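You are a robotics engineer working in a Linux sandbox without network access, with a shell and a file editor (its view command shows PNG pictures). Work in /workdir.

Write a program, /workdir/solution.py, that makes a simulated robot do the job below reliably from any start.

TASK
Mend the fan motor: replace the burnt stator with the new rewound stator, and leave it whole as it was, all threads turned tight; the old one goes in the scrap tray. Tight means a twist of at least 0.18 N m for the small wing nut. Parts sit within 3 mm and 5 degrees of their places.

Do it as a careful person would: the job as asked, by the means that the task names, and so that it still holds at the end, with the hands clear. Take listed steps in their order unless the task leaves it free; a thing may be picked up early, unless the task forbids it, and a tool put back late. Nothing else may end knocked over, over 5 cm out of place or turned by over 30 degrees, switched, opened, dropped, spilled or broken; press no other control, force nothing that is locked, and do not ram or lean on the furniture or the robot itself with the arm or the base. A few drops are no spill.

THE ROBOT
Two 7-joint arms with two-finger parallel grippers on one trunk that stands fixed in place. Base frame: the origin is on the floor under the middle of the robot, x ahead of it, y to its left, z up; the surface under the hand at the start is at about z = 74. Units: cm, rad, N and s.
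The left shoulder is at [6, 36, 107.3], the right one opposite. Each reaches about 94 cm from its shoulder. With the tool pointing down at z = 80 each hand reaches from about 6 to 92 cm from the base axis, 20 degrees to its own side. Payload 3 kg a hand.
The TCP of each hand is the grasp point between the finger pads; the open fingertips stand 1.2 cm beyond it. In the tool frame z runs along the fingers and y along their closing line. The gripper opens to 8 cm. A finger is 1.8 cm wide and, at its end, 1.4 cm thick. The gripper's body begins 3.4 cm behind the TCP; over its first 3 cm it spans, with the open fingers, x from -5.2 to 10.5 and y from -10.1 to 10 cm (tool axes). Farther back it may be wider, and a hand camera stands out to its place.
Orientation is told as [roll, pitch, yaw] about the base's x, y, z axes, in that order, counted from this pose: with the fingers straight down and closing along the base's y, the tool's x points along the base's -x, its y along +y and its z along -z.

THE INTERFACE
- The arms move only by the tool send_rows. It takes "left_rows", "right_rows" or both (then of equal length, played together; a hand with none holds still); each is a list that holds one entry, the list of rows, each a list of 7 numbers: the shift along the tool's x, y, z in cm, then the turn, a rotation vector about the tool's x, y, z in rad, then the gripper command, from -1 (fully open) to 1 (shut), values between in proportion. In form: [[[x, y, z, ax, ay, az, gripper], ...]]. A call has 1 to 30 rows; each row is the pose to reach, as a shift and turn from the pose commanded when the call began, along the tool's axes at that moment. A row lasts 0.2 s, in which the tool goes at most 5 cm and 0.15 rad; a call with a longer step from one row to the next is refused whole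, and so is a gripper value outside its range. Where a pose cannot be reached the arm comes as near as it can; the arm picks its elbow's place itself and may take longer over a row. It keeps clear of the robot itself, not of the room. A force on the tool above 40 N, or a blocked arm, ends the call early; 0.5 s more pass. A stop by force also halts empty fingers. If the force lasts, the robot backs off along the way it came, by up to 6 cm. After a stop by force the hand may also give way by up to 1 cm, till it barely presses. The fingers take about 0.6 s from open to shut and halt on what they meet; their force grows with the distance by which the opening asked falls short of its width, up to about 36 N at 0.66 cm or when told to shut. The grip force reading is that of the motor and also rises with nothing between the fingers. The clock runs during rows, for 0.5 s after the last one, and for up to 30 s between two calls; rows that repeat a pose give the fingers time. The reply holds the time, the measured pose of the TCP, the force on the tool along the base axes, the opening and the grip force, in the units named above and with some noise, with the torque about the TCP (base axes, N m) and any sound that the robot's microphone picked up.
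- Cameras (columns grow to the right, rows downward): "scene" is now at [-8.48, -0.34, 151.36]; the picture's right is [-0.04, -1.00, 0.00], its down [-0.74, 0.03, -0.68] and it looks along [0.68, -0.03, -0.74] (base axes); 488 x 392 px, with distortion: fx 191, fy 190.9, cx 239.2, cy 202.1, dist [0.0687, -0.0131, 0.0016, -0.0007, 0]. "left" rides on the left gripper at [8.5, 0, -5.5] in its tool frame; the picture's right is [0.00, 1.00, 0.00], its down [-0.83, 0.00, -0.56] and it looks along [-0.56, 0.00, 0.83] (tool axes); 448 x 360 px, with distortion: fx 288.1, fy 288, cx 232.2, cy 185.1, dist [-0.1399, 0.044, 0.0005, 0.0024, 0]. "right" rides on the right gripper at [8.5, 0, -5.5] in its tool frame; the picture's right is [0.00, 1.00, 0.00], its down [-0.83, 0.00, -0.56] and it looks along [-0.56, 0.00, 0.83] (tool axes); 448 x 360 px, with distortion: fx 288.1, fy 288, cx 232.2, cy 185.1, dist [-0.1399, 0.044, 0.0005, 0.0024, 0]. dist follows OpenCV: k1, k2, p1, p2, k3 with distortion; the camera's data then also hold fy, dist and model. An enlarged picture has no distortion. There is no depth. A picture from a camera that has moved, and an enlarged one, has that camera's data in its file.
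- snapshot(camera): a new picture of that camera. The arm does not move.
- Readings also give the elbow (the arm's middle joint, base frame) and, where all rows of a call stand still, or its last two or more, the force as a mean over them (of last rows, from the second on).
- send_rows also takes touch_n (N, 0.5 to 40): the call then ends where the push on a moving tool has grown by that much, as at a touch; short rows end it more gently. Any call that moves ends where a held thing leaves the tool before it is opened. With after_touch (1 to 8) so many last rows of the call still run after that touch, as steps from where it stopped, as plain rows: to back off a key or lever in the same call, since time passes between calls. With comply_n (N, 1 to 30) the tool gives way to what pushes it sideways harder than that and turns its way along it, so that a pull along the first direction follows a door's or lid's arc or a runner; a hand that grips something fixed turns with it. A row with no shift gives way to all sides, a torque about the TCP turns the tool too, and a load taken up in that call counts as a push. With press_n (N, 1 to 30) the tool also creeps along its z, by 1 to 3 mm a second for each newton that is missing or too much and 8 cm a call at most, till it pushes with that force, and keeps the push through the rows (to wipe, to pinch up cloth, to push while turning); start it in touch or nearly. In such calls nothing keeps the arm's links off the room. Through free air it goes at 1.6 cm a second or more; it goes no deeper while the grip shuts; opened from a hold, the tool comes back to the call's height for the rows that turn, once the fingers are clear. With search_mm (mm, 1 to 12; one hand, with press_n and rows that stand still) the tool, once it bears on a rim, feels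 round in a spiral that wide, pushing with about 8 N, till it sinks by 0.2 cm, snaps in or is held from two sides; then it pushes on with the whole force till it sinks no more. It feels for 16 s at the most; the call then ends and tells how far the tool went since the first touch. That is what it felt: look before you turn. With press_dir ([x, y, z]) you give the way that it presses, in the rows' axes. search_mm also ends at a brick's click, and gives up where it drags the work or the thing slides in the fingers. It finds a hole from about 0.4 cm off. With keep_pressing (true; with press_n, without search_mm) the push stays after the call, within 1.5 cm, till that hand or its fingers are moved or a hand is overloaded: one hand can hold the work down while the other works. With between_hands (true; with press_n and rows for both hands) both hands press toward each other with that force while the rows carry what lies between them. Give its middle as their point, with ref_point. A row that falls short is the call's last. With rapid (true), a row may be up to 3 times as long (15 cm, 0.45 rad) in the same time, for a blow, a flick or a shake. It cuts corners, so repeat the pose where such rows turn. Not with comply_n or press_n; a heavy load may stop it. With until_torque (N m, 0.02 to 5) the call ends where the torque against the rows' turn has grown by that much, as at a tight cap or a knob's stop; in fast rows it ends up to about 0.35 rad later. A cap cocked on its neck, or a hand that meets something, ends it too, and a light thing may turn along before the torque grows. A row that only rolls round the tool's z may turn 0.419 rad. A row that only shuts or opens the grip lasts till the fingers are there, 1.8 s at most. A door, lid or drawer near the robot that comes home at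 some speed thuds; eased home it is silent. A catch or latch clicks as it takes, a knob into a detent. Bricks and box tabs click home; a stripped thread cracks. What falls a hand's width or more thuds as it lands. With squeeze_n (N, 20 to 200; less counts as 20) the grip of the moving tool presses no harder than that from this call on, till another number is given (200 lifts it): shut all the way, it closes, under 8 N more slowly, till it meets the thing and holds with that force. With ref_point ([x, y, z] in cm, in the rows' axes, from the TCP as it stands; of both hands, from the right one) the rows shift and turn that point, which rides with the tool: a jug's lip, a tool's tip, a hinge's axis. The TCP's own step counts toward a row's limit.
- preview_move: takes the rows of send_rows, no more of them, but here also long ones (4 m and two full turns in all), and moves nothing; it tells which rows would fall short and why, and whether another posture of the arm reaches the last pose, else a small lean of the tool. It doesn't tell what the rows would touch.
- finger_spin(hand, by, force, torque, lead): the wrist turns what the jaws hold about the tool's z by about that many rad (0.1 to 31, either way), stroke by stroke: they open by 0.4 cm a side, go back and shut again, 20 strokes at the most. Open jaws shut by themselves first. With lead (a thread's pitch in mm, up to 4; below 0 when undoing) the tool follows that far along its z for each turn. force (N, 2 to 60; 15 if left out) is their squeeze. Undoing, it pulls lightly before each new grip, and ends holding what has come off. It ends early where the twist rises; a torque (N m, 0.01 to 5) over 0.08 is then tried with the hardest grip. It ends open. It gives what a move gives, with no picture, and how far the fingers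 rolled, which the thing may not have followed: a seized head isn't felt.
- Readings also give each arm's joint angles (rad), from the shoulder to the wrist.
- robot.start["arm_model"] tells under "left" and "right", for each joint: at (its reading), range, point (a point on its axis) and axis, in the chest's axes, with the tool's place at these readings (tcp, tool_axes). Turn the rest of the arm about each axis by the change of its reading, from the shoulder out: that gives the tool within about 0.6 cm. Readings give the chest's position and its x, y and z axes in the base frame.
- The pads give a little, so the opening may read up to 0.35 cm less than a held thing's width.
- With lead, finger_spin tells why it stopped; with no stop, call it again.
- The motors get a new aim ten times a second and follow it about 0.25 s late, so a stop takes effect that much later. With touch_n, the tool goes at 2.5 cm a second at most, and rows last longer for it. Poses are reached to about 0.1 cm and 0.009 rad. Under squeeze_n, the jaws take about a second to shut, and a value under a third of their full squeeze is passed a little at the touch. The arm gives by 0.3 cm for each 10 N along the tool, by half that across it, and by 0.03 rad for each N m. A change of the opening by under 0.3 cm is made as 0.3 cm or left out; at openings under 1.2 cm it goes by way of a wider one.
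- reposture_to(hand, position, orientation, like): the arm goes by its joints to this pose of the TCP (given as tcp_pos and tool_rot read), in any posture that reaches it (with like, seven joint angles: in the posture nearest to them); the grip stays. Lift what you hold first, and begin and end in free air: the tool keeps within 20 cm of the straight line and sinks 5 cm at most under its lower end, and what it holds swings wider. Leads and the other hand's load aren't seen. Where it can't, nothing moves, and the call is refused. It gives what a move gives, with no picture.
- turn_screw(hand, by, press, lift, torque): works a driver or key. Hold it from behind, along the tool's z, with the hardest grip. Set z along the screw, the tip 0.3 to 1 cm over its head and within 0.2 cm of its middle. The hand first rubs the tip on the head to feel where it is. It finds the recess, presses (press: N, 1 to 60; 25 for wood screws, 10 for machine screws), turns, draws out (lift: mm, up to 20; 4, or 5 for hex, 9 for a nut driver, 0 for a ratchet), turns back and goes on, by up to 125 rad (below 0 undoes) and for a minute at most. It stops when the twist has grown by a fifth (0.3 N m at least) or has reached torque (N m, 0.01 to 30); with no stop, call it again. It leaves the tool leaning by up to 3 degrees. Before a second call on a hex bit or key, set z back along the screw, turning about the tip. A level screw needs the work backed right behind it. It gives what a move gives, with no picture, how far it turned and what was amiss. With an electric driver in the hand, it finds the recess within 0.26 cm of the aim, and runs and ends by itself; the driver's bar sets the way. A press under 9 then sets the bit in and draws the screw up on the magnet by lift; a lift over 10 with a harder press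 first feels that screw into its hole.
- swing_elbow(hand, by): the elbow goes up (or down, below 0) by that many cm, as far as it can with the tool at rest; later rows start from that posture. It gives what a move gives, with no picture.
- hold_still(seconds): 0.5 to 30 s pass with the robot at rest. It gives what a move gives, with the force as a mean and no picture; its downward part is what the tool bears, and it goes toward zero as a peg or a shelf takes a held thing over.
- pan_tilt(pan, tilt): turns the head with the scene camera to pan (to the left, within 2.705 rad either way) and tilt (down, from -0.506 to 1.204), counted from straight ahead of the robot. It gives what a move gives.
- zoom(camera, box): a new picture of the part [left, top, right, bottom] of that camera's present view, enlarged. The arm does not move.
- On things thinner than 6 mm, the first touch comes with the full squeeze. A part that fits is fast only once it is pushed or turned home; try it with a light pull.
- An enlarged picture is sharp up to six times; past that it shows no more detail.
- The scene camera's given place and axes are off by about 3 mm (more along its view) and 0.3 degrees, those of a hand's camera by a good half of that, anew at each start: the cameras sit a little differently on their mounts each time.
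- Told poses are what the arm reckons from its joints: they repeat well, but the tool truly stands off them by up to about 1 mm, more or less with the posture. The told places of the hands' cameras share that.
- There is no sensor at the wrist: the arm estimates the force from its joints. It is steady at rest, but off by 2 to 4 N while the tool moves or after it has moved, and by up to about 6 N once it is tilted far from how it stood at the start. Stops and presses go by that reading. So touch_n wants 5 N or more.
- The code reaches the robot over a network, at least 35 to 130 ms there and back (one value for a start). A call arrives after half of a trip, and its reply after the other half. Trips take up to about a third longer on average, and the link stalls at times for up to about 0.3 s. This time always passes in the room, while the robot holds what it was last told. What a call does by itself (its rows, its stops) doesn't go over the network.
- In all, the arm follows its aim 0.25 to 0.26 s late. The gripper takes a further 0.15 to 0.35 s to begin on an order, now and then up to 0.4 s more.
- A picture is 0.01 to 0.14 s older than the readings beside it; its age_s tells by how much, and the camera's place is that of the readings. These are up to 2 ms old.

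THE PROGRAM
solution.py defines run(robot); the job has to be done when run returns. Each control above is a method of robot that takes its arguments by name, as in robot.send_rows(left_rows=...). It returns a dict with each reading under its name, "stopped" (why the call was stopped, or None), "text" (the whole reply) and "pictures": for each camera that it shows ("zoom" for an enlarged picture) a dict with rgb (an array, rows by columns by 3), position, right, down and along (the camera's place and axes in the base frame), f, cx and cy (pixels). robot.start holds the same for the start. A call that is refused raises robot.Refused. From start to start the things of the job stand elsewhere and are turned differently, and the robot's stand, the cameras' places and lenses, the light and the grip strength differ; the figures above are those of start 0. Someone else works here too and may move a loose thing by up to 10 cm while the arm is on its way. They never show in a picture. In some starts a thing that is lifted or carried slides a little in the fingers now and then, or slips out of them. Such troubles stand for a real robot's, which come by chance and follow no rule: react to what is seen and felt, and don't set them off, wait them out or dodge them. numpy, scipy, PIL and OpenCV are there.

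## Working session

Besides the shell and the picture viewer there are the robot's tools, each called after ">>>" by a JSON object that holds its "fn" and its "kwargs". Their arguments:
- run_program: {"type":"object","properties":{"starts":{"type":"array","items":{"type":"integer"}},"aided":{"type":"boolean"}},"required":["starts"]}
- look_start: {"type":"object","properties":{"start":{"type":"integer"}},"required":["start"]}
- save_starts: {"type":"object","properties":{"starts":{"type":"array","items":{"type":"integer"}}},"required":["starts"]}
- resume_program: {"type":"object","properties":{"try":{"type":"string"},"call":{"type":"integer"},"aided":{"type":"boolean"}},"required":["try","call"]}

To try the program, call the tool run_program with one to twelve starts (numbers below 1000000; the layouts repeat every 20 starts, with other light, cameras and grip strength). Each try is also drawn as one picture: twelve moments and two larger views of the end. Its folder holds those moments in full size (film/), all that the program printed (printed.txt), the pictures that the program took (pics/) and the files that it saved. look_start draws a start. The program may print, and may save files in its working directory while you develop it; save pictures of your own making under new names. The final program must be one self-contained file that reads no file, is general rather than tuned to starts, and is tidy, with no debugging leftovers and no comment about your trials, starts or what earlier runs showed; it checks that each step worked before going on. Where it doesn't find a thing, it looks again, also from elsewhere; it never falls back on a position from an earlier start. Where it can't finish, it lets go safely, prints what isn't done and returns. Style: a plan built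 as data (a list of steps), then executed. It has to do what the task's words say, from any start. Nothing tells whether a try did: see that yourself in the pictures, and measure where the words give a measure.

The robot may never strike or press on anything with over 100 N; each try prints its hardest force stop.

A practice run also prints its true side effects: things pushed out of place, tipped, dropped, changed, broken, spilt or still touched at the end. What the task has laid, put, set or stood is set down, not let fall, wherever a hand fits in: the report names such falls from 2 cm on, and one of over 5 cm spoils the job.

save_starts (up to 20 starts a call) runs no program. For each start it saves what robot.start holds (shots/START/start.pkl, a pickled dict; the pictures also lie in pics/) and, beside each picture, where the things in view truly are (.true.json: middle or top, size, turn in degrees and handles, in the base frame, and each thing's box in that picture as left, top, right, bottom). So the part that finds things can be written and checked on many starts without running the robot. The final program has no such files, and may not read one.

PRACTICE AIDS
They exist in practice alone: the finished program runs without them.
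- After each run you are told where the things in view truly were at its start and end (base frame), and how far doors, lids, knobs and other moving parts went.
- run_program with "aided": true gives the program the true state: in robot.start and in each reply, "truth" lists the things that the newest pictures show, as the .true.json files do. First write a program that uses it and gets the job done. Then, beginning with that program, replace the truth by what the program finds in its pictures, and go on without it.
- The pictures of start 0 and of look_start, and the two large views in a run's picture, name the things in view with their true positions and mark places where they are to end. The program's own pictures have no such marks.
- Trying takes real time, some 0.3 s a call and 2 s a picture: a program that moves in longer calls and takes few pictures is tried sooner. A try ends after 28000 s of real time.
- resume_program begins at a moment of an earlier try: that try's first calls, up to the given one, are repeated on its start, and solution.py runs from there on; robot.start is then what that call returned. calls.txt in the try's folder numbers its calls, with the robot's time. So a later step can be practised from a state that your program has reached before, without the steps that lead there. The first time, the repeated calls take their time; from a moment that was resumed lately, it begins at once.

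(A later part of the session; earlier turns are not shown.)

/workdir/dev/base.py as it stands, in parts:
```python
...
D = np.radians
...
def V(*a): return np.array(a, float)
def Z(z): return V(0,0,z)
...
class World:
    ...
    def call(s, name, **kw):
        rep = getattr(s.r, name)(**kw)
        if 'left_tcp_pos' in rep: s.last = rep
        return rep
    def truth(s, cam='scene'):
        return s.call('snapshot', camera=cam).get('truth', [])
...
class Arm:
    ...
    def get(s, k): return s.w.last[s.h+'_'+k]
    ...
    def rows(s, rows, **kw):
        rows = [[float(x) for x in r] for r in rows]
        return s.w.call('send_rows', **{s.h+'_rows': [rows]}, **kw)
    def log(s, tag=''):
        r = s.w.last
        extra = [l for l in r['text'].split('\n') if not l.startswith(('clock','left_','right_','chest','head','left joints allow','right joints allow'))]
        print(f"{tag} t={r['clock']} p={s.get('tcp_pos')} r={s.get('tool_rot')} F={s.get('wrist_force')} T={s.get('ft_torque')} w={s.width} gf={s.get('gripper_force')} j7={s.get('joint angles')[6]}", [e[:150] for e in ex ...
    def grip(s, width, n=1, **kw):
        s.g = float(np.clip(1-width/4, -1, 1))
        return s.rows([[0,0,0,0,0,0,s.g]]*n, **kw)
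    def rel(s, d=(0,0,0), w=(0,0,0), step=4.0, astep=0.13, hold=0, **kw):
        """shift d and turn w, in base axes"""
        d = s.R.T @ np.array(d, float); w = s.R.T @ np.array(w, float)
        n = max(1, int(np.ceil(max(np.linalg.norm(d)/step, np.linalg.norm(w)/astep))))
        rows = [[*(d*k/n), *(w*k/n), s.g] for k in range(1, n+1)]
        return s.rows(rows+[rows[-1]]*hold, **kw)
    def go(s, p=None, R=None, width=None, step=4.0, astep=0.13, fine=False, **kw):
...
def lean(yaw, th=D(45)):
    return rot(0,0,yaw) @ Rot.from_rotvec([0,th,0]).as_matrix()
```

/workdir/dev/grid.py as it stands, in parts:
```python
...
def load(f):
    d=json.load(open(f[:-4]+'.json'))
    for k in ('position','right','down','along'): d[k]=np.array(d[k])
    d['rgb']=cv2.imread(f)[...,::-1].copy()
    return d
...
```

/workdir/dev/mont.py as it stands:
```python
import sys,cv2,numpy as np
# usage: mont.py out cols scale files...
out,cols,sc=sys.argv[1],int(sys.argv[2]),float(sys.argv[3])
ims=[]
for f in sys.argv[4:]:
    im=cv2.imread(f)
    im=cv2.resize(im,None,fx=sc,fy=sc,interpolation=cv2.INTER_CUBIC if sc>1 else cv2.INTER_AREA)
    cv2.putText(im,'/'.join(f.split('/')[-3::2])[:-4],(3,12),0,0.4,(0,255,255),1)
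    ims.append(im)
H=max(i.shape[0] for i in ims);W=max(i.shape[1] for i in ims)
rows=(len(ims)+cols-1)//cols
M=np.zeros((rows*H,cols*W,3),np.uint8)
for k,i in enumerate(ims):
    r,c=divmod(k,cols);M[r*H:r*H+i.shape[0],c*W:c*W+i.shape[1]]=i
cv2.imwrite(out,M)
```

```bash
cd /workdir && cat dev/base.py > solution.py && cat >> solution.py <<'EOF'
def st(w,L,A,tag):
    T={t['name']:t for t in w.truth('right')}
    b,s=T.get('upper bearing'),T.get('burnt stator')
    print(tag,'A',A.get('tcp_pos'),A.get('wrist_force'),A.get('ft_torque')[2],A.width,'L',L.get('tcp_pos')[2],L.get('wrist_force'),'| b',b and (b['centre'],b['yaw'],b['tilt']),'s',s and (s['centre'],s['yaw'],s['tilt']))
    return b['centre'][2]-s['centre'][2]>-0.85
def run(robot):
    w=World(robot); L,A=Arm(w,'left'),Arm(w,'right')
    C=V(48.25,-5.28,0); RA=lean(D(-90))
    A.g=1-5.2/4
    A.go(C+V(0,-0.2,83),RA,step=2)
    R=lean(D(-90),D(-40))
    L.go(C+V(0,22,96),R,width=0); L.go(C+V(0,8,86),R)
    L.go(C+V(0,4.2,82.8),R,step=1); 
    L.rel(Z(-2),step=0.3,touch_n=6); L.log('touch')
    L.rows([[0,0,0,0,0,0,1]]*6,press_n=8,press_dir=[float(x) for x in L.R.T@Z(-1)]); st(w,L,A,'press')
    A.go(C+V(0,0.1,82.2),RA,fine=True); A.grip(0); st(w,L,A,f'grip')
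    A.rel(Z(0.25),hold=2); st(w,L,A,'   pull')
    for k in range(8):
        sg=(1,-1,-1,1)[k%4]
        A.rel(Z(0.1),Z(sg*D(10)),astep=0.05,hold=2); st(w,L,A,f'   twist {sg}')
    for k in range(10):
        A.rel(Z(0.25),hold=2); st(w,L,A,'   pull')
    w.call('zoom',camera='left',box=[112,90,336,270])
EOF
```

```text
(no output)
```

>>> {"fn": "resume_program", "kwargs": {"try": "015_start0", "call": 177, "aided": true}}

```text
start 0: the program ran to its end; ended at 288 s after 51 calls; force stops 1, the hardest at 40 N; side effects: fm bearing is still touched; fm burnt is still touched; picture: runs/020_start0/film.png
truly, at the start (base frame, cm): rewound stator middle [66.0, 24.3, 81.7], turned -101.0 degrees; top cover middle [49.4, -5.0, 81.7], turned -90.0 degrees; clip-on capacitor middle [47.6, -6.5, 86.8], turned -120.0 degrees; small wing nut middle [56.5, -5.0, 83.4], turned -90.0 degrees; small wing nut middle [44.5, 1.9, 83.4], turned -90.0 degrees; small wing nut middle [44.5, -11.9, 83.4], turned -90.0 degrees; burnt stator middle [48.5, -5.0, 82.8], turned -90.0 degrees; scrap top [53.5, -37.0, 74.4], turned -90.0 degrees; motor housing middle [48.5, -5.0, 80.0], turned -90.0 degrees; stator rest block middle [66.0, 24.3, 75.3], turned -101.0 degrees; scrap tray middle [53.5, -37.0, 75.5], turned -90.0 degrees; motor leaflet middle [75.1, -11.3, 87.3], turned -85.0 degrees
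truly, at the end (base frame, cm): rewound stator middle [66.0, 24.3, 81.7], turned -101.0 degrees; upper bearing middle [48.2, -5.0, 84.6], turned -103.0 degrees; thrust ring middle [31.9, -13.0, 74.3], turned -90.0 degrees; top cover middle [35.4, -39.0, 76.5], turned -91.0 degrees; clip-on capacitor middle [56.6, -21.5, 76.6], turned -122.0 degrees; small wing nut middle [34.1, -5.0, 74.9], turned 89.0 degrees; small wing nut middle [33.9, 2.0, 74.9], turned 90.0 degrees; burnt stator middle [48.2, -5.0, 83.0], turned -88.0 degrees; scrap top [53.5, -37.0, 74.4], turned -90.0 degrees; motor housing middle [48.3, -5.2, 80.0], turned -92.0 degrees; motor leaflet middle [75.1, -11.3, 87.3], turned -85.0 degrees; stator rest block middle [66.0, 24.3, 75.3], turned -101.0 degrees; scrap tray middle [53.5, -37.0, 75.5], turned -90.0 degrees
2, -5.1, 82.9], -92.0, 2)
   twist -1 A [48.33, -5.11, 82.65] [2.2, -2.0, -7.0] -0.02 3.33 L 82.03 [-1.2, 2.1, 6.6] | b ([48.2, -5.1, 82.0], -112.0, 2) s ([48.3, -5.1, 82.9], -94.0, 2)
   twist 1 A [48.28, -5.1, 82.68] [6.8, 1.1, -8.1] 0.2 3.33 L 82.02 [-3.0, 2.4, 6.7] | b ([48.2, -5.1, 82.0], -103.0, 2) s ([48.2, -5.1, 82.9], -93.0, 2)
   twist 1 A [48.25, -5.12, 82.74] [5.5, 0.5, -9.9] -0.12 3.33 L 82.02 [-2.7, 2.1, 6.8] | b ([48.2, -5.1, 82.1], -93.0, 2) s ([48.2, -5.1, 82.9], -93.0, 2)
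   twist -1 A [48.25, -5.09, 82.83] [5.7, 4.1, -9.2] 0.22 3.33 L 82.03 [-2.6, 2.0, 6.6] | b ([48.2, -5.1, 82.2], -103.0, 2) s ([48.2, -5.1, 82.9], -93.0, 2)
   twist -1 A [48.36, -5.1, 82.95] [0.8, 0.9, 0.5] 0.36 3.33 L 82.06 [0.2, 0.3, 0.8] | b ([48.2, -5.2, 82.3], -112.0, 2) s ([48.2, -5.2, 82.9], -93.0, 1)
   twist 1 A [48.3, -5.08, 82.85] [1.5, 2.0, -10.4] 0.19 3.33 L 82.07 [-2.9, 1.0, 0.3] | b ([48.2, -5.1, 82.2], -103.0, 2) s ([48.3, -5.1, 82.9], -88.0, 1)
   pull A [48.3, -5.05, 83.01] [1.3, 0.5, -16.3] 0.11 3.33 L 82.11 [-2.5, 1.6, 1.4] | b ([48.2, -5.1, 82.4], -103.0, 2) s ([48.3, -5.0, 83.0], -88.0, 2)
   pull A [48.28, -5.03, 83.28] [0.0, 3.6, -16.1] 0.0 3.33 L 82.11 [-2.5, 1.6, 1.7] | b ([48.2, -5.1, 82.7], -103.0, 2) s ([48.2, -5.0, 83.0], -88.0, 2)
   pull A [48.28, -5.06, 83.49] [-0.1, 1.3, -17.8] -0.01 3.33 L 82.11 [-2.4, 1.6, 1.7] | b ([48.2, -5.1, 82.8], -103.0, 2) s ([48.2, -5.0, 83.0], -88.0, 2)
   pull A [48.3, -5.04, 83.79] [0.5, 1.6, -15.6] -0.02 3.33 L 82.12 [-2.5, 1.5, 2.0] | b ([48.2, -5.1, 83.2], -103.0, 2) s ([48.2, -5.0, 83.0], -88.0, 2)
   pull A [48.3, -5.05, 84.02] [1.6, 1.6, -18.0] 0.08 3.33 L 82.13 [-2.4, 1.4, 2.4] | b ([48.2, -5.1, 83.4], -103.0, 2) s ([48.2, -5.0, 83.0], -88.0, 2)
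   pull A [48.27, -5.01, 84.32] [2.8, 2.4, -15.6] 0.19 3.33 L 82.13 [-2.2, 1.6, 2.3] | b ([48.2, -5.0, 83.7], -103.0, 2) s ([48.2, -5.0, 83.0], -88.0, 2)
   pull A [48.27, -5.0, 84.48] [2.9, 2.6, -16.1] 0.24 3.33 L 82.14 [-2.3, 1.3, 2.5] | b ([48.2, -5.0, 83.9], -103.0, 2) s ([48.2, -5.0, 83.0], -88.0, 2)
   pull A [48.29, -5.01, 84.79] [2.1, 2.5, -14.6] 0.23 3.33 L 82.14 [-2.3, 1.5, 2.7] | b ([48.2, -5.0, 84.2], -103.0, 2) s ([48.2, -5.0, 83.0], -88.0, 2)
   pull A [48.28, -4.99, 85.05] [3.2, 0.9, -16.6] 0.32 3.33 L 82.14 [-2.5, 1.3, 2.7] | b ([48.2, -5.0, 84.4], -103.0, 2) s ([48.2, -5.0, 83.0], -88.0, 2)
   pull A [48.29, -4.97, 85.23] [0.1, 1.6, -17.3] 0.16 3.33 L 82.15 [-2.5, 1.5, 2.7] | b ([48.2, -5.0, 84.6], -103.0, 2) s ([48.2, -5.0, 83.0], -88.0, 2)
```

```bash
cd /workdir && cut -c1-220 runs/020_start0/printed.txt | head -48; ls runs/020_start0/pics | tail -2
```

```text
touch t=252.9 p=[48.3, -1.13, 82.12] r=[-0.001, -0.698, -1.567] F=[-1.7, 1.5, 0.3] T=[-0.38, 0.0, 0.1] w=0.0 gf=28.5 j7=-1.433 ['stops so far: 2, the hardest at 47 N', "stopped in row 5 (left hand): the force on the tool
press A [48.3, -5.46, 83.12] [4.4, 1.7, 0.3] 0.25 5.17 L 81.98 [-3.2, 3.0, 8.7] | b ([48.3, -5.1, 81.8], -91.0, 2) s ([48.3, -5.1, 82.9], -91.0, 2)
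grip A [48.28, -5.15, 82.22] [4.1, 0.2, 0.8] 0.28 3.41 L 81.99 [-1.5, 1.7, 6.0] | b ([48.2, -5.1, 81.8], -91.0, 2) s ([48.2, -5.1, 82.9], -91.0, 2)
   pull A [48.28, -5.14, 82.22] [3.6, -0.8, -7.3] 0.3 3.41 L 81.98 [-1.7, 2.3, 5.9] | b ([48.2, -5.1, 81.8], -92.0, 2) s ([48.2, -5.1, 82.9], -92.0, 2)
   twist 1 A [48.24, -5.1, 82.39] [6.0, 1.6, -11.3] 0.21 3.35 L 82.03 [-2.5, 2.5, 6.7] | b ([48.2, -5.1, 81.8], -89.0, 2) s ([48.2, -5.1, 82.9], -91.0, 2)
   twist -1 A [48.27, -5.07, 82.49] [3.2, 0.9, -9.7] 0.05 3.35 L 82.03 [-1.7, 2.1, 6.2] | b ([48.2, -5.1, 81.9], -100.0, 2) s ([48.2, -5.1, 82.9], -92.0, 2)
   twist -1 A [48.33, -5.11, 82.65] [2.2, -2.0, -7.0] -0.02 3.33 L 82.03 [-1.2, 2.1, 6.6] | b ([48.2, -5.1, 82.0], -112.0, 2) s ([48.3, -5.1, 82.9], -94.0, 2)
   twist 1 A [48.28, -5.1, 82.68] [6.8, 1.1, -8.1] 0.2 3.33 L 82.02 [-3.0, 2.4, 6.7] | b ([48.2, -5.1, 82.0], -103.0, 2) s ([48.2, -5.1, 82.9], -93.0, 2)
   twist 1 A [48.25, -5.12, 82.74] [5.5, 0.5, -9.9] -0.12 3.33 L 82.02 [-2.7, 2.1, 6.8] | b ([48.2, -5.1, 82.1], -93.0, 2) s ([48.2, -5.1, 82.9], -93.0, 2)
   twist -1 A [48.25, -5.09, 82.83] [5.7, 4.1, -9.2] 0.22 3.33 L 82.03 [-2.6, 2.0, 6.6] | b ([48.2, -5.1, 82.2], -103.0, 2) s ([48.2, -5.1, 82.9], -93.0, 2)
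   twist -1 A [48.36, -5.1, 82.95] [0.8, 0.9, 0.5] 0.36 3.33 L 82.06 [0.2, 0.3, 0.8] | b ([48.2, -5.2, 82.3], -112.0, 2) s ([48.2, -5.2, 82.9], -93.0, 1)
   twist 1 A [48.3, -5.08, 82.85] [1.5, 2.0, -10.4] 0.19 3.33 L 82.07 [-2.9, 1.0, 0.3] | b ([48.2, -5.1, 82.2], -103.0, 2) s ([48.3, -5.1, 82.9], -88.0, 1)
   pull A [48.3, -5.05, 83.01] [1.3, 0.5, -16.3] 0.11 3.33 L 82.11 [-2.5, 1.6, 1.4] | b ([48.2, -5.1, 82.4], -103.0, 2) s ([48.3, -5.0, 83.0], -88.0, 2)
   pull A [48.28, -5.03, 83.28] [0.0, 3.6, -16.1] 0.0 3.33 L 82.11 [-2.5, 1.6, 1.7] | b ([48.2, -5.1, 82.7], -103.0, 2) s ([48.2, -5.0, 83.0], -88.0, 2)
   pull A [48.28, -5.06, 83.49] [-0.1, 1.3, -17.8] -0.01 3.33 L 82.11 [-2.4, 1.6, 1.7] | b ([48.2, -5.1, 82.8], -103.0, 2) s ([48.2, -5.0, 83.0], -88.0, 2)
   pull A [48.3, -5.04, 83.79] [0.5, 1.6, -15.6] -0.02 3.33 L 82.12 [-2.5, 1.5, 2.0] | b ([48.2, -5.1, 83.2], -103.0, 2) s ([48.2, -5.0, 83.0], -88.0, 2)
   pull A [48.3, -5.05, 84.02] [1.6, 1.6, -18.0] 0.08 3.33 L 82.13 [-2.4, 1.4, 2.4] | b ([48.2, -5.1, 83.4], -103.0, 2) s ([48.2, -5.0, 83.0], -88.0, 2)
   pull A [48.27, -5.01, 84.32] [2.8, 2.4, -15.6] 0.19 3.33 L 82.13 [-2.2, 1.6, 2.3] | b ([48.2, -5.0, 83.7], -103.0, 2) s ([48.2, -5.0, 83.0], -88.0, 2)
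   pull A [48.27, -5.0, 84.48] [2.9, 2.6, -16.1] 0.24 3.33 L 82.14 [-2.3, 1.3, 2.5] | b ([48.2, -5.0, 83.9], -103.0, 2) s ([48.2, -5.0, 83.0], -88.0, 2)
   pull A [48.29, -5.01, 84.79] [2.1, 2.5, -14.6] 0.23 3.33 L 82.14 [-2.3, 1.5, 2.7] | b ([48.2, -5.0, 84.2], -103.0, 2) s ([48.2, -5.0, 83.0], -88.0, 2)
   pull A [48.28, -4.99, 85.05] [3.2, 0.9, -16.6] 0.32 3.33 L 82.14 [-2.5, 1.3, 2.7] | b ([48.2, -5.0, 84.4], -103.0, 2) s ([48.2, -5.0, 83.0], -88.0, 2)
   pull A [48.29, -4.97, 85.23] [0.1, 1.6, -17.3] 0.16 3.33 L 82.15 [-2.5, 1.5, 2.7] | b ([48.2, -5.0, 84.6], -103.0, 2) s ([48.2, -5.0, 83.0], -88.0, 2)
263_zoom.json
263_zoom.png
```

```bash
cd /workdir
cat dev/base.py > solution.py && cat >> solution.py <<'EOF'
def st(w,L,A,tag):
    if w.last['stopped']: print('STOP',w.last['stopped'][:150])
    T={t['name']:t for t in w.truth('right')}
    b,s=T.get('upper bearing'),T.get('burnt stator')
    print(tag,'A',A.get('tcp_pos'),A.get('wrist_force'),A.get('ft_torque')[2],A.width,'L',L.get('tcp_pos')[2],L.get('wrist_force'),'| b',b and (b['centre'],b['yaw'],b['tilt']),'s',s and (s['centre'],s['yaw'],s['tilt']))
    return V(*b['centre']),V(*s['centre'])
def run(robot):
    w=World(robot); L,A=Arm(w,'left'),Arm(w,'right')
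    A.grip(5.2); w.call('hold_still',seconds=2); b,s=st(w,L,A,'released')
    RA=lean(D(-90))
    A.go(b+V(0,0,0.1),RA,fine=True); A.grip(0); st(w,L,A,'regrip')
    w.call('zoom',camera='left',box=[112,150,336,330]); w.call('zoom',camera='right',box=[112,120,336,300])
    for k in range(11):
        A.rel(Z(0.5),step=0.25,hold=1); b,s=st(w,L,A,'   pull')
    w.call('zoom',camera='right',box=[112,120,336,300])
    L.rel(Z(0.5)); L.go(L.p+V(0,8,5)); b,s=st(w,L,A,'free')
    A.go(A.p+(s-b)*V(1,1,0),RA,fine=True); b,s=st(w,L,A,'over')
    A.rel(Z(-2.5),step=0.2,touch_n=6); st(w,L,A,'touch')
    for k in range(8):
        A.rel(Z(-0.4),step=0.2,hold=1); b,s=st(w,L,A,'   push')
EOF
tail -1 runs/020_start0/calls.txt
```

```text
228 288.1 s zoom
```

>>> {"fn": "resume_program", "kwargs": {"try": "020_start0", "call": 227, "aided": true}}

```text
start 0: the program ran to its end; ended at 329 s after 58 calls; force stops 1, the hardest at 40 N; side effects: fm bearing is still touched; picture: runs/021_start0/film.png
truly, at the start (base frame, cm): rewound stator middle [66.0, 24.3, 81.7], turned -101.0 degrees; top cover middle [49.4, -5.0, 81.7], turned -90.0 degrees; clip-on capacitor middle [47.6, -6.5, 86.8], turned -120.0 degrees; small wing nut middle [56.5, -5.0, 83.4], turned -90.0 degrees; small wing nut middle [44.5, 1.9, 83.4], turned -90.0 degrees; small wing nut middle [44.5, -11.9, 83.4], turned -90.0 degrees; burnt stator middle [48.5, -5.0, 82.8], turned -90.0 degrees; scrap top [53.5, -37.0, 74.4], turned -90.0 degrees; motor housing middle [48.5, -5.0, 80.0], turned -90.0 degrees; stator rest block middle [66.0, 24.3, 75.3], turned -101.0 degrees; scrap tray middle [53.5, -37.0, 75.5], turned -90.0 degrees; motor leaflet middle [75.1, -11.3, 87.3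], turned -85.0 degrees
truly, at the end (base frame, cm): rewound stator middle [66.0, 24.3, 81.7], turned -101.0 degrees; upper bearing middle [48.2, -5.3, 86.3], turned -104.0 degrees; thrust ring middle [31.9, -13.0, 74.3], turned -90.0 degrees; top cover middle [35.4, -39.0, 76.5], turned -91.0 degrees; clip-on capacitor middle [56.6, -21.5, 76.6], turned -122.0 degrees; small wing nut middle [34.1, -5.0, 74.9], turned 89.0 degrees; small wing nut middle [33.9, 2.0, 74.9], turned 90.0 degrees; burnt stator middle [48.3, -5.3, 82.9], turned -88.0 degrees; scrap top [53.5, -37.0, 74.4], turned -90.0 degrees; motor housing middle [48.3, -5.2, 80.0], turned -92.0 degrees; motor leaflet middle [75.1, -11.3, 87.3], turned -85.0 degrees; stator rest block middle [66.0, 24.3, 75.3], turned -101.0 degrees; scrap tray middle [53.5, -37.0, 75.5], turned -90.0 degrees
[48.2, -5.1, 87.9], -104.0, 1) s ([48.2, -5.2, 83.0], -89.0, 1)
   pull A [48.26, -5.09, 88.5] [2.7, 3.1, -17.2] 0.25 3.38 L 82.19 [-1.6, 1.2, 5.1] | b ([48.2, -5.2, 88.3], -104.0, 1) s ([48.2, -5.2, 82.9], -89.0, 1)
   pull A [48.33, -5.27, 89.43] [2.8, 2.1, -0.9] 0.1 3.38 L 82.07 [-1.6, 2.2, 2.7] | b ([48.3, -5.3, 89.3], -104.0, 1) s ([48.2, -5.2, 82.9], -89.0, 1)
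   pull A [48.29, -5.25, 89.81] [1.7, 1.0, -1.3] -0.1 3.38 L 82.07 [-1.8, 2.5, 2.7] | b ([48.2, -5.3, 89.7], -104.0, 1) s ([48.2, -5.2, 82.9], -88.0, 1)
   pull A [48.27, -5.13, 89.98] [0.0, 1.2, 0.4] 0.07 3.38 L 82.07 [-2.6, 1.8, 2.1] | b ([48.2, -5.2, 89.9], -104.0, 1) s ([48.3, -5.2, 82.9], -88.0, 1)
free A [48.3, -5.12, 89.96] [0.0, 2.8, 1.2] 0.13 3.38 L 87.53 [-2.7, -0.6, -1.1] | b ([48.2, -5.1, 89.8], -104.0, 1) s ([48.2, -5.3, 82.8], -88.0, 0)
over A [48.3, -5.3, 89.96] [1.5, 3.1, -1.8] 0.07 3.38 L 87.51 [-2.4, 0.4, -0.5] | b ([48.2, -5.4, 89.8], -104.0, 1) s ([48.2, -5.3, 82.8], -88.0, 0)
STOP stopped in row 8 (right hand): the force on the tool changed by as much as was asked; the commanded pose now lies on the row's line, as far along as t
touch A [48.27, -5.26, 88.93] [2.5, 2.1, -5.4] 0.28 3.38 L 87.51 [-2.5, 0.7, 0.2] | b ([48.2, -5.4, 88.8], -104.0, 1) s ([48.2, -5.3, 82.9], -88.0, 0)
   push A [48.32, -5.23, 88.92] [2.6, 3.5, 7.4] 0.28 3.38 L 87.52 [-2.5, 0.7, 0.3] | b ([48.3, -5.3, 88.8], -104.0, 1) s ([48.3, -5.3, 82.9], -88.0, 0)
   push A [48.32, -5.22, 88.7] [1.7, 3.5, 12.4] 0.24 3.38 L 87.53 [-2.4, 1.0, 0.1] | b ([48.3, -5.3, 88.6], -104.0, 1) s ([48.3, -5.3, 82.9], -88.0, 0)
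   push A [48.31, -5.25, 88.34] [1.1, 4.1, 15.8] 0.09 3.38 L 87.53 [-2.4, 1.0, 0.0] | b ([48.3, -5.3, 88.2], -104.0, 1) s ([48.2, -5.3, 82.9], -88.0, 0)
   push A [48.31, -5.23, 87.91] [0.1, 1.1, 14.8] -0.08 3.38 L 87.53 [-2.4, 0.9, 0.1] | b ([48.3, -5.3, 87.8], -104.0, 1) s ([48.2, -5.3, 82.9], -88.0, 0)
   push A [48.3, -5.24, 87.55] [2.4, 3.2, 17.6] 0.12 3.38 L 87.53 [-2.5, 1.1, 0.1] | b ([48.2, -5.3, 87.4], -104.0, 1) s ([48.2, -5.3, 82.9], -88.0, 0)
   push A [48.33, -5.22, 87.17] [2.6, 4.4, 17.0] 0.24 3.38 L 87.53 [-2.5, 1.1, 0.1] | b ([48.2, -5.3, 87.0], -104.0, 1) s ([48.2, -5.3, 82.9], -88.0, 0)
   push A [48.33, -5.22, 86.7] [3.0, 3.2, 17.2] 0.35 3.38 L 87.53 [-2.5, 1.1, 0.2] | b ([48.3, -5.3, 86.6], -104.0, 0) s ([48.3, -5.3, 82.9], -88.0, 0)
   push A [48.3, -5.2, 86.37] [3.3, 4.5, 14.9] 0.18 3.38 L 87.53 [-2.5, 1.0, -0.1] | b ([48.2, -5.3, 86.3], -104.0, 0) s ([48.3, -5.3, 82.9], -88.0, 0)
```

```bash
cd /workdir && cut -c1-220 runs/021_start0/printed.txt | head -48; python3 dev/mont.py m.png 3 1.3 $(ls runs/021_start0/pics/*zoom.png | tail -3)
```

```text
released A [48.33, -4.97, 85.13] [-0.3, 1.0, -0.7] 0.15 5.23 L 82.1 [-2.1, 0.4, 1.8] | b ([48.3, -5.1, 84.5], -103.0, 1) s ([48.3, -5.2, 82.9], -88.0, 1)
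regrip A [48.29, -5.12, 84.59] [3.2, 1.4, 0.2] 0.12 3.38 L 82.12 [-1.9, 0.8, 2.2] | b ([48.2, -5.2, 84.5], -104.0, 1) s ([48.2, -5.2, 82.9], -89.0, 1)
   pull A [48.27, -5.03, 84.65] [3.0, 2.1, -14.0] 0.17 3.38 L 82.1 [-1.7, 1.5, 2.3] | b ([48.2, -5.1, 84.5], -104.0, 1) s ([48.2, -5.1, 82.9], -89.0, 1)
   pull A [48.26, -4.94, 85.21] [3.1, 5.0, -17.4] 0.02 3.38 L 82.2 [-1.9, 0.7, 4.9] | b ([48.2, -5.0, 85.1], -104.0, 1) s ([48.2, -5.1, 83.0], -89.0, 2)
   pull A [48.25, -5.08, 86.03] [3.8, 3.6, -17.0] 0.2 3.38 L 82.22 [-2.9, 1.0, 5.6] | b ([48.2, -5.2, 85.9], -104.0, 1) s ([48.2, -5.2, 83.0], -89.0, 1)
   pull A [48.22, -5.07, 86.5] [1.9, 5.8, -17.6] 0.18 3.38 L 82.21 [-2.6, 0.5, 5.4] | b ([48.2, -5.2, 86.4], -104.0, 1) s ([48.2, -5.2, 83.0], -89.0, 1)
   pull A [48.24, -5.1, 86.98] [2.0, 2.4, -17.3] 0.11 3.38 L 82.2 [-2.6, 1.6, 5.1] | b ([48.2, -5.1, 86.9], -104.0, 1) s ([48.2, -5.2, 83.0], -89.0, 1)
   pull A [48.26, -5.06, 87.5] [1.1, 3.6, -15.9] 0.08 3.38 L 82.19 [-2.2, 0.9, 4.7] | b ([48.2, -5.1, 87.4], -104.0, 1) s ([48.2, -5.2, 82.9], -89.0, 1)
   pull A [48.27, -5.07, 88.03] [2.2, 2.5, -14.7] 0.26 3.38 L 82.19 [-1.7, 1.5, 4.6] | b ([48.2, -5.1, 87.9], -104.0, 1) s ([48.2, -5.2, 83.0], -89.0, 1)
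   pull A [48.26, -5.09, 88.5] [2.7, 3.1, -17.2] 0.25 3.38 L 82.19 [-1.6, 1.2, 5.1] | b ([48.2, -5.2, 88.3], -104.0, 1) s ([48.2, -5.2, 82.9], -89.0, 1)
   pull A [48.33, -5.27, 89.43] [2.8, 2.1, -0.9] 0.1 3.38 L 82.07 [-1.6, 2.2, 2.7] | b ([48.3, -5.3, 89.3], -104.0, 1) s ([48.2, -5.2, 82.9], -89.0, 1)
   pull A [48.29, -5.25, 89.81] [1.7, 1.0, -1.3] -0.1 3.38 L 82.07 [-1.8, 2.5, 2.7] | b ([48.2, -5.3, 89.7], -104.0, 1) s ([48.2, -5.2, 82.9], -88.0, 1)
   pull A [48.27, -5.13, 89.98] [0.0, 1.2, 0.4] 0.07 3.38 L 82.07 [-2.6, 1.8, 2.1] | b ([48.2, -5.2, 89.9], -104.0, 1) s ([48.3, -5.2, 82.9], -88.0, 1)
free A [48.3, -5.12, 89.96] [0.0, 2.8, 1.2] 0.13 3.38 L 87.53 [-2.7, -0.6, -1.1] | b ([48.2, -5.1, 89.8], -104.0, 1) s ([48.2, -5.3, 82.8], -88.0, 0)
over A [48.3, -5.3, 89.96] [1.5, 3.1, -1.8] 0.07 3.38 L 87.51 [-2.4, 0.4, -0.5] | b ([48.2, -5.4, 89.8], -104.0, 1) s ([48.2, -5.3, 82.8], -88.0, 0)
STOP stopped in row 8 (right hand): the force on the tool changed by as much as was asked; the commanded pose now lies on the row's line, as far along as t
touch A [48.27, -5.26, 88.93] [2.5, 2.1, -5.4] 0.28 3.38 L 87.51 [-2.5, 0.7, 0.2] | b ([48.2, -5.4, 88.8], -104.0, 1) s ([48.2, -5.3, 82.9], -88.0, 0)
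   push A [48.32, -5.23, 88.92] [2.6, 3.5, 7.4] 0.28 3.38 L 87.52 [-2.5, 0.7, 0.3] | b ([48.3, -5.3, 88.8], -104.0, 1) s ([48.3, -5.3, 82.9], -88.0, 0)
   push A [48.32, -5.22, 88.7] [1.7, 3.5, 12.4] 0.24 3.38 L 87.53 [-2.4, 1.0, 0.1] | b ([48.3, -5.3, 88.6], -104.0, 1) s ([48.3, -5.3, 82.9], -88.0, 0)
   push A [48.31, -5.25, 88.34] [1.1, 4.1, 15.8] 0.09 3.38 L 87.53 [-2.4, 1.0, 0.0] | b ([48.3, -5.3, 88.2], -104.0, 1) s ([48.2, -5.3, 82.9], -88.0, 0)
   push A [48.31, -5.23, 87.91] [0.1, 1.1, 14.8] -0.08 3.38 L 87.53 [-2.4, 0.9, 0.1] | b ([48.3, -5.3, 87.8], -104.0, 1) s ([48.2, -5.3, 82.9], -88.0, 0)
   push A [48.3, -5.24, 87.55] [2.4, 3.2, 17.6] 0.12 3.38 L 87.53 [-2.5, 1.1, 0.1] | b ([48.2, -5.3, 87.4], -104.0, 1) s ([48.2, -5.3, 82.9], -88.0, 0)
   push A [48.33, -5.22, 87.17] [2.6, 4.4, 17.0] 0.24 3.38 L 87.53 [-2.5, 1.1, 0.1] | b ([48.2, -5.3, 87.0], -104.0, 1) s ([48.2, -5.3, 82.9], -88.0, 0)
   push A [48.33, -5.22, 86.7] [3.0, 3.2, 17.2] 0.35 3.38 L 87.53 [-2.5, 1.1, 0.2] | b ([48.3, -5.3, 86.6], -104.0, 0) s ([48.3, -5.3, 82.9], -88.0, 0)
   push A [48.3, -5.2, 86.37] [3.3, 4.5, 14.9] 0.18 3.38 L 87.53 [-2.5, 1.0, -0.1] | b ([48.2, -5.3, 86.3], -104.0, 0) s ([48.3, -5.3, 82.9], -88.0, 0)
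```

View /workdir/m.png

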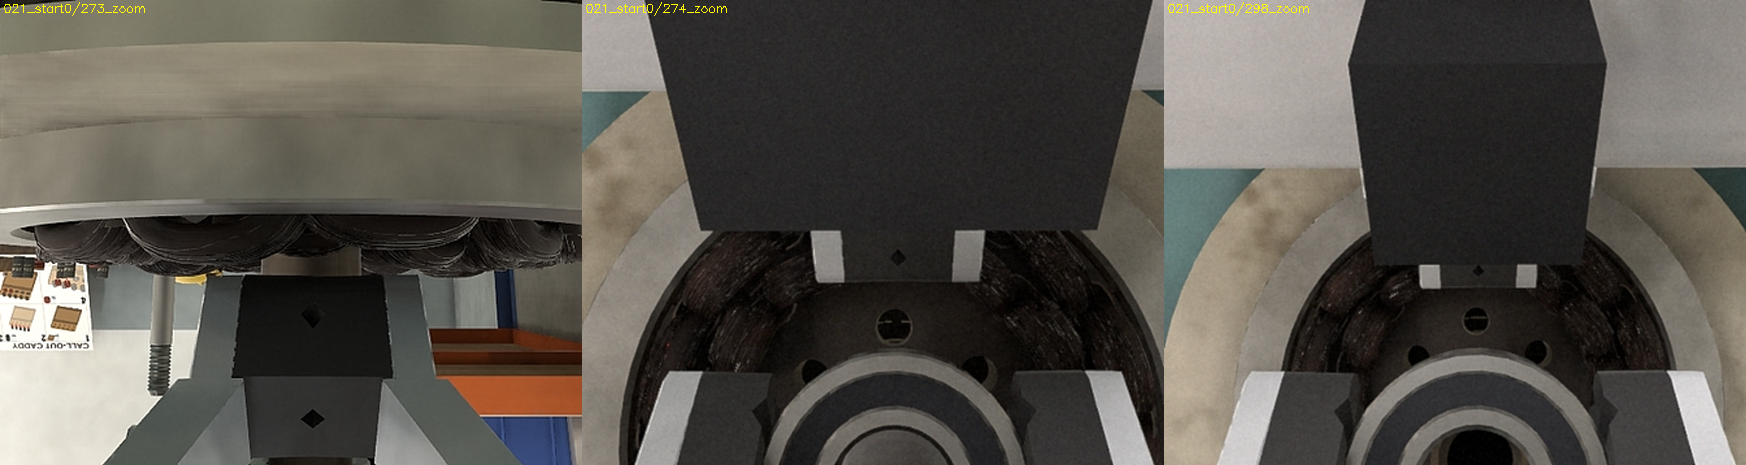

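```bash
cd /workdir
ls shots/0 shots/0/pics; python3 - <<'EOF'
import json,glob,numpy as np
for s in range(20):
    T={}
    for f in glob.glob(f'shots/{s}/**/*.true.json',recursive=True):
        d=json.load(open(f))
        for t in (d if isinstance(d,list) else d.get('things',d.get('truth'))): T[t['name']]=t
    C=np.array(T['motor housing']['centre'])
    def r(n):
        t=T.get(n)
        return (np.round(np.array(t['centre'])-C*[1,1,0],1).tolist(),t['yaw']+90) if t else None
    print(s,C[:2],'new',r('rewound stator'),'blk',r('stator rest block'),'tray',r('scrap tray'),'leaf',r('motor leaflet'))
print(T['motor leaflet'],T['scrap tray'])
EOF
python3 dev/mont.py m.png 4 0.95 shots/{1,2,3,4,5,6,7,8}/pics/*scene.png
```

```text
shots/0:
pics
start.pkl

shots/0/pics:
000_left.json
000_left.png
000_left.true.json
000_right.json
000_right.png
000_right.true.json
000_scene.json
000_scene.png
000_scene.true.json
0 [48.5 -5. ] new ([17.5, 29.3, 81.7], -11.0) blk ([17.5, 29.3, 75.3], -11.0) tray ([5.0, -32.0, 75.5], 0.0) leaf ([26.6, -6.3, 87.3], 5.0)
1 [48.5 10. ] new ([-7.7, 21.5, 79.8], -89.0) blk ([5.0, 30.0, 75.3], 0.0) tray ([5.0, -32.0, 75.5], 0.0) leaf ([30.6, -9.3, 87.3], -9.0)
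2 [53.5  5. ] new ([-6.7, 25.9, 81.7], -15.0) blk ([-6.7, 25.9, 75.3], -15.0) tray ([5.0, -32.0, 75.5], 0.0) leaf None
3 [58.5 -5. ] new ([2.5, 26.8, 81.7], 7.0) blk ([2.5, 26.8, 75.3], 7.0) tray ([5.0, -32.0, 75.5], 0.0) leaf None
4 [63.5  5. ] new ([15.2, 29.1, 81.7], 7.0) blk ([15.2, 29.1, 75.3], 7.0) tray ([5.0, -32.0, 75.5], 0.0) leaf None
5 [58.5 -5. ] new ([6.9, 23.7, 81.7], -25.0) blk ([6.9, 23.7, 75.3], -25.0) tray ([5.0, -32.0, 75.5], 0.0) leaf None
6 [53.5  0. ] new ([-7.8, 20.1, 79.8], 103.0) blk ([5.0, 30.0, 75.3], 0.0) tray ([5.0, -32.0, 75.5], 0.0) leaf ([26.4, 1.8, 87.3], 4.0)
7 [63.5  5. ] new ([-6.2, 19.8, 81.7], -8.0) blk ([-6.2, 19.8, 75.3], -8.0) tray ([5.0, -32.0, 75.5], 0.0) leaf None
8 [43.5 10. ] new ([3.8, 16.4, 79.8], 269.0) blk ([5.0, 30.0, 75.3], 0.0) tray ([5.0, -32.0, 75.5], 0.0) leaf ([24.9, 7.3, 87.3], -10.0)
9 [58.5 10. ] new ([-0.5, 23.1, 81.7], -5.0) blk ([-0.5, 23.1, 75.3], -5.0) tray ([5.0, -32.0, 75.5], 0.0) leaf None
10 [63.5 10. ] new ([12.7, 19.0, 81.7], -18.0) blk ([12.7, 19.0, 75.3], -18.0) tray ([5.0, -32.0, 75.5], 0.0) leaf None
11 [63.5  5. ] new ([6.4, 17.0, 79.8], -4.0) blk ([5.0, 30.0, 75.3], 0.0) tray ([5.0, -32.0, 75.5], 0.0) leaf None
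12 [53.5  0. ] new ([-4.6, 17.4, 79.8], 105.0) blk ([5.0, 30.0, 75.3], 0.0) tray ([5.0, -32.0, 75.5], 0.0) leaf ([26.7, 4.1, 87.3], 3.0)
13 [53.5  0. ] new ([-6.7, 28.0, 81.7], 4.0) blk ([-6.7, 28.0, 75.3], 4.0) tray ([5.0, -32.0, 75.5], 0.0) leaf ([29.2, -1.5, 87.3], 11.0)
14 [58.5 -5. ] new ([8.1, 16.9, 79.8], -15.0) blk ([5.0, 30.0, 75.3], 0.0) tray ([5.0, -32.0, 75.5], 0.0) leaf None
15 [58.5  0. ] new ([-8.6, 18.6, 79.8], 41.0) blk ([5.0, 30.0, 75.3], 0.0) tray ([5.0, -32.0, 75.5], 0.0) leaf None
16 [43.5  5. ] new ([14.0, 16.5, 79.8], 267.0) blk ([5.0, 30.0, 75.3], 0.0) tray ([5.0, -32.0, 75.5], 0.0) leaf ([32.1, 6.5, 87.3], 4.0)
17 [53.5 -5. ] new ([-9.0, 21.0, 79.8], 116.0) blk ([5.0, 30.0, 75.3], 0.0) tray ([5.0, -32.0, 75.5], 0.0) leaf ([29.9, -1.5, 87.3], -3.0)
18 [ 53.5 -10. ] new ([11.4, 17.2, 79.8], 254.0) blk ([5.0, 30.0, 75.3], 0.0) tray ([5.0, -32.0, 75.5], 0.0) leaf ([31.6, -3.4, 87.3], 1.0)
19 [43.5  0. ] new ([0.7, 16.5, 79.8], 265.0) blk ([5.0, 30.0, 75.3], 0.0) tray ([5.0, -32.0, 75.5], 0.0) leaf ([30.9, 6.6, 87.3], -4.0)
{'name': 'motor leaflet', 'centre': [74.4, 6.6, 87.3], 'size': [42.0, 19.3, 26.5], 'yaw': -94.0, 'tilt': 0, 'foot_top_z': [74.0, 100.5], 'box': [-5, 120, 249, 383]} {'name': 'scrap tray', 'centre': [48.5, -32.0, 75.5], 'size': [17.0, 16.0, 3.0], 'yaw': -90.0, 'tilt': 0, 'foot_top_z': [74.0, 77.0]}
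```

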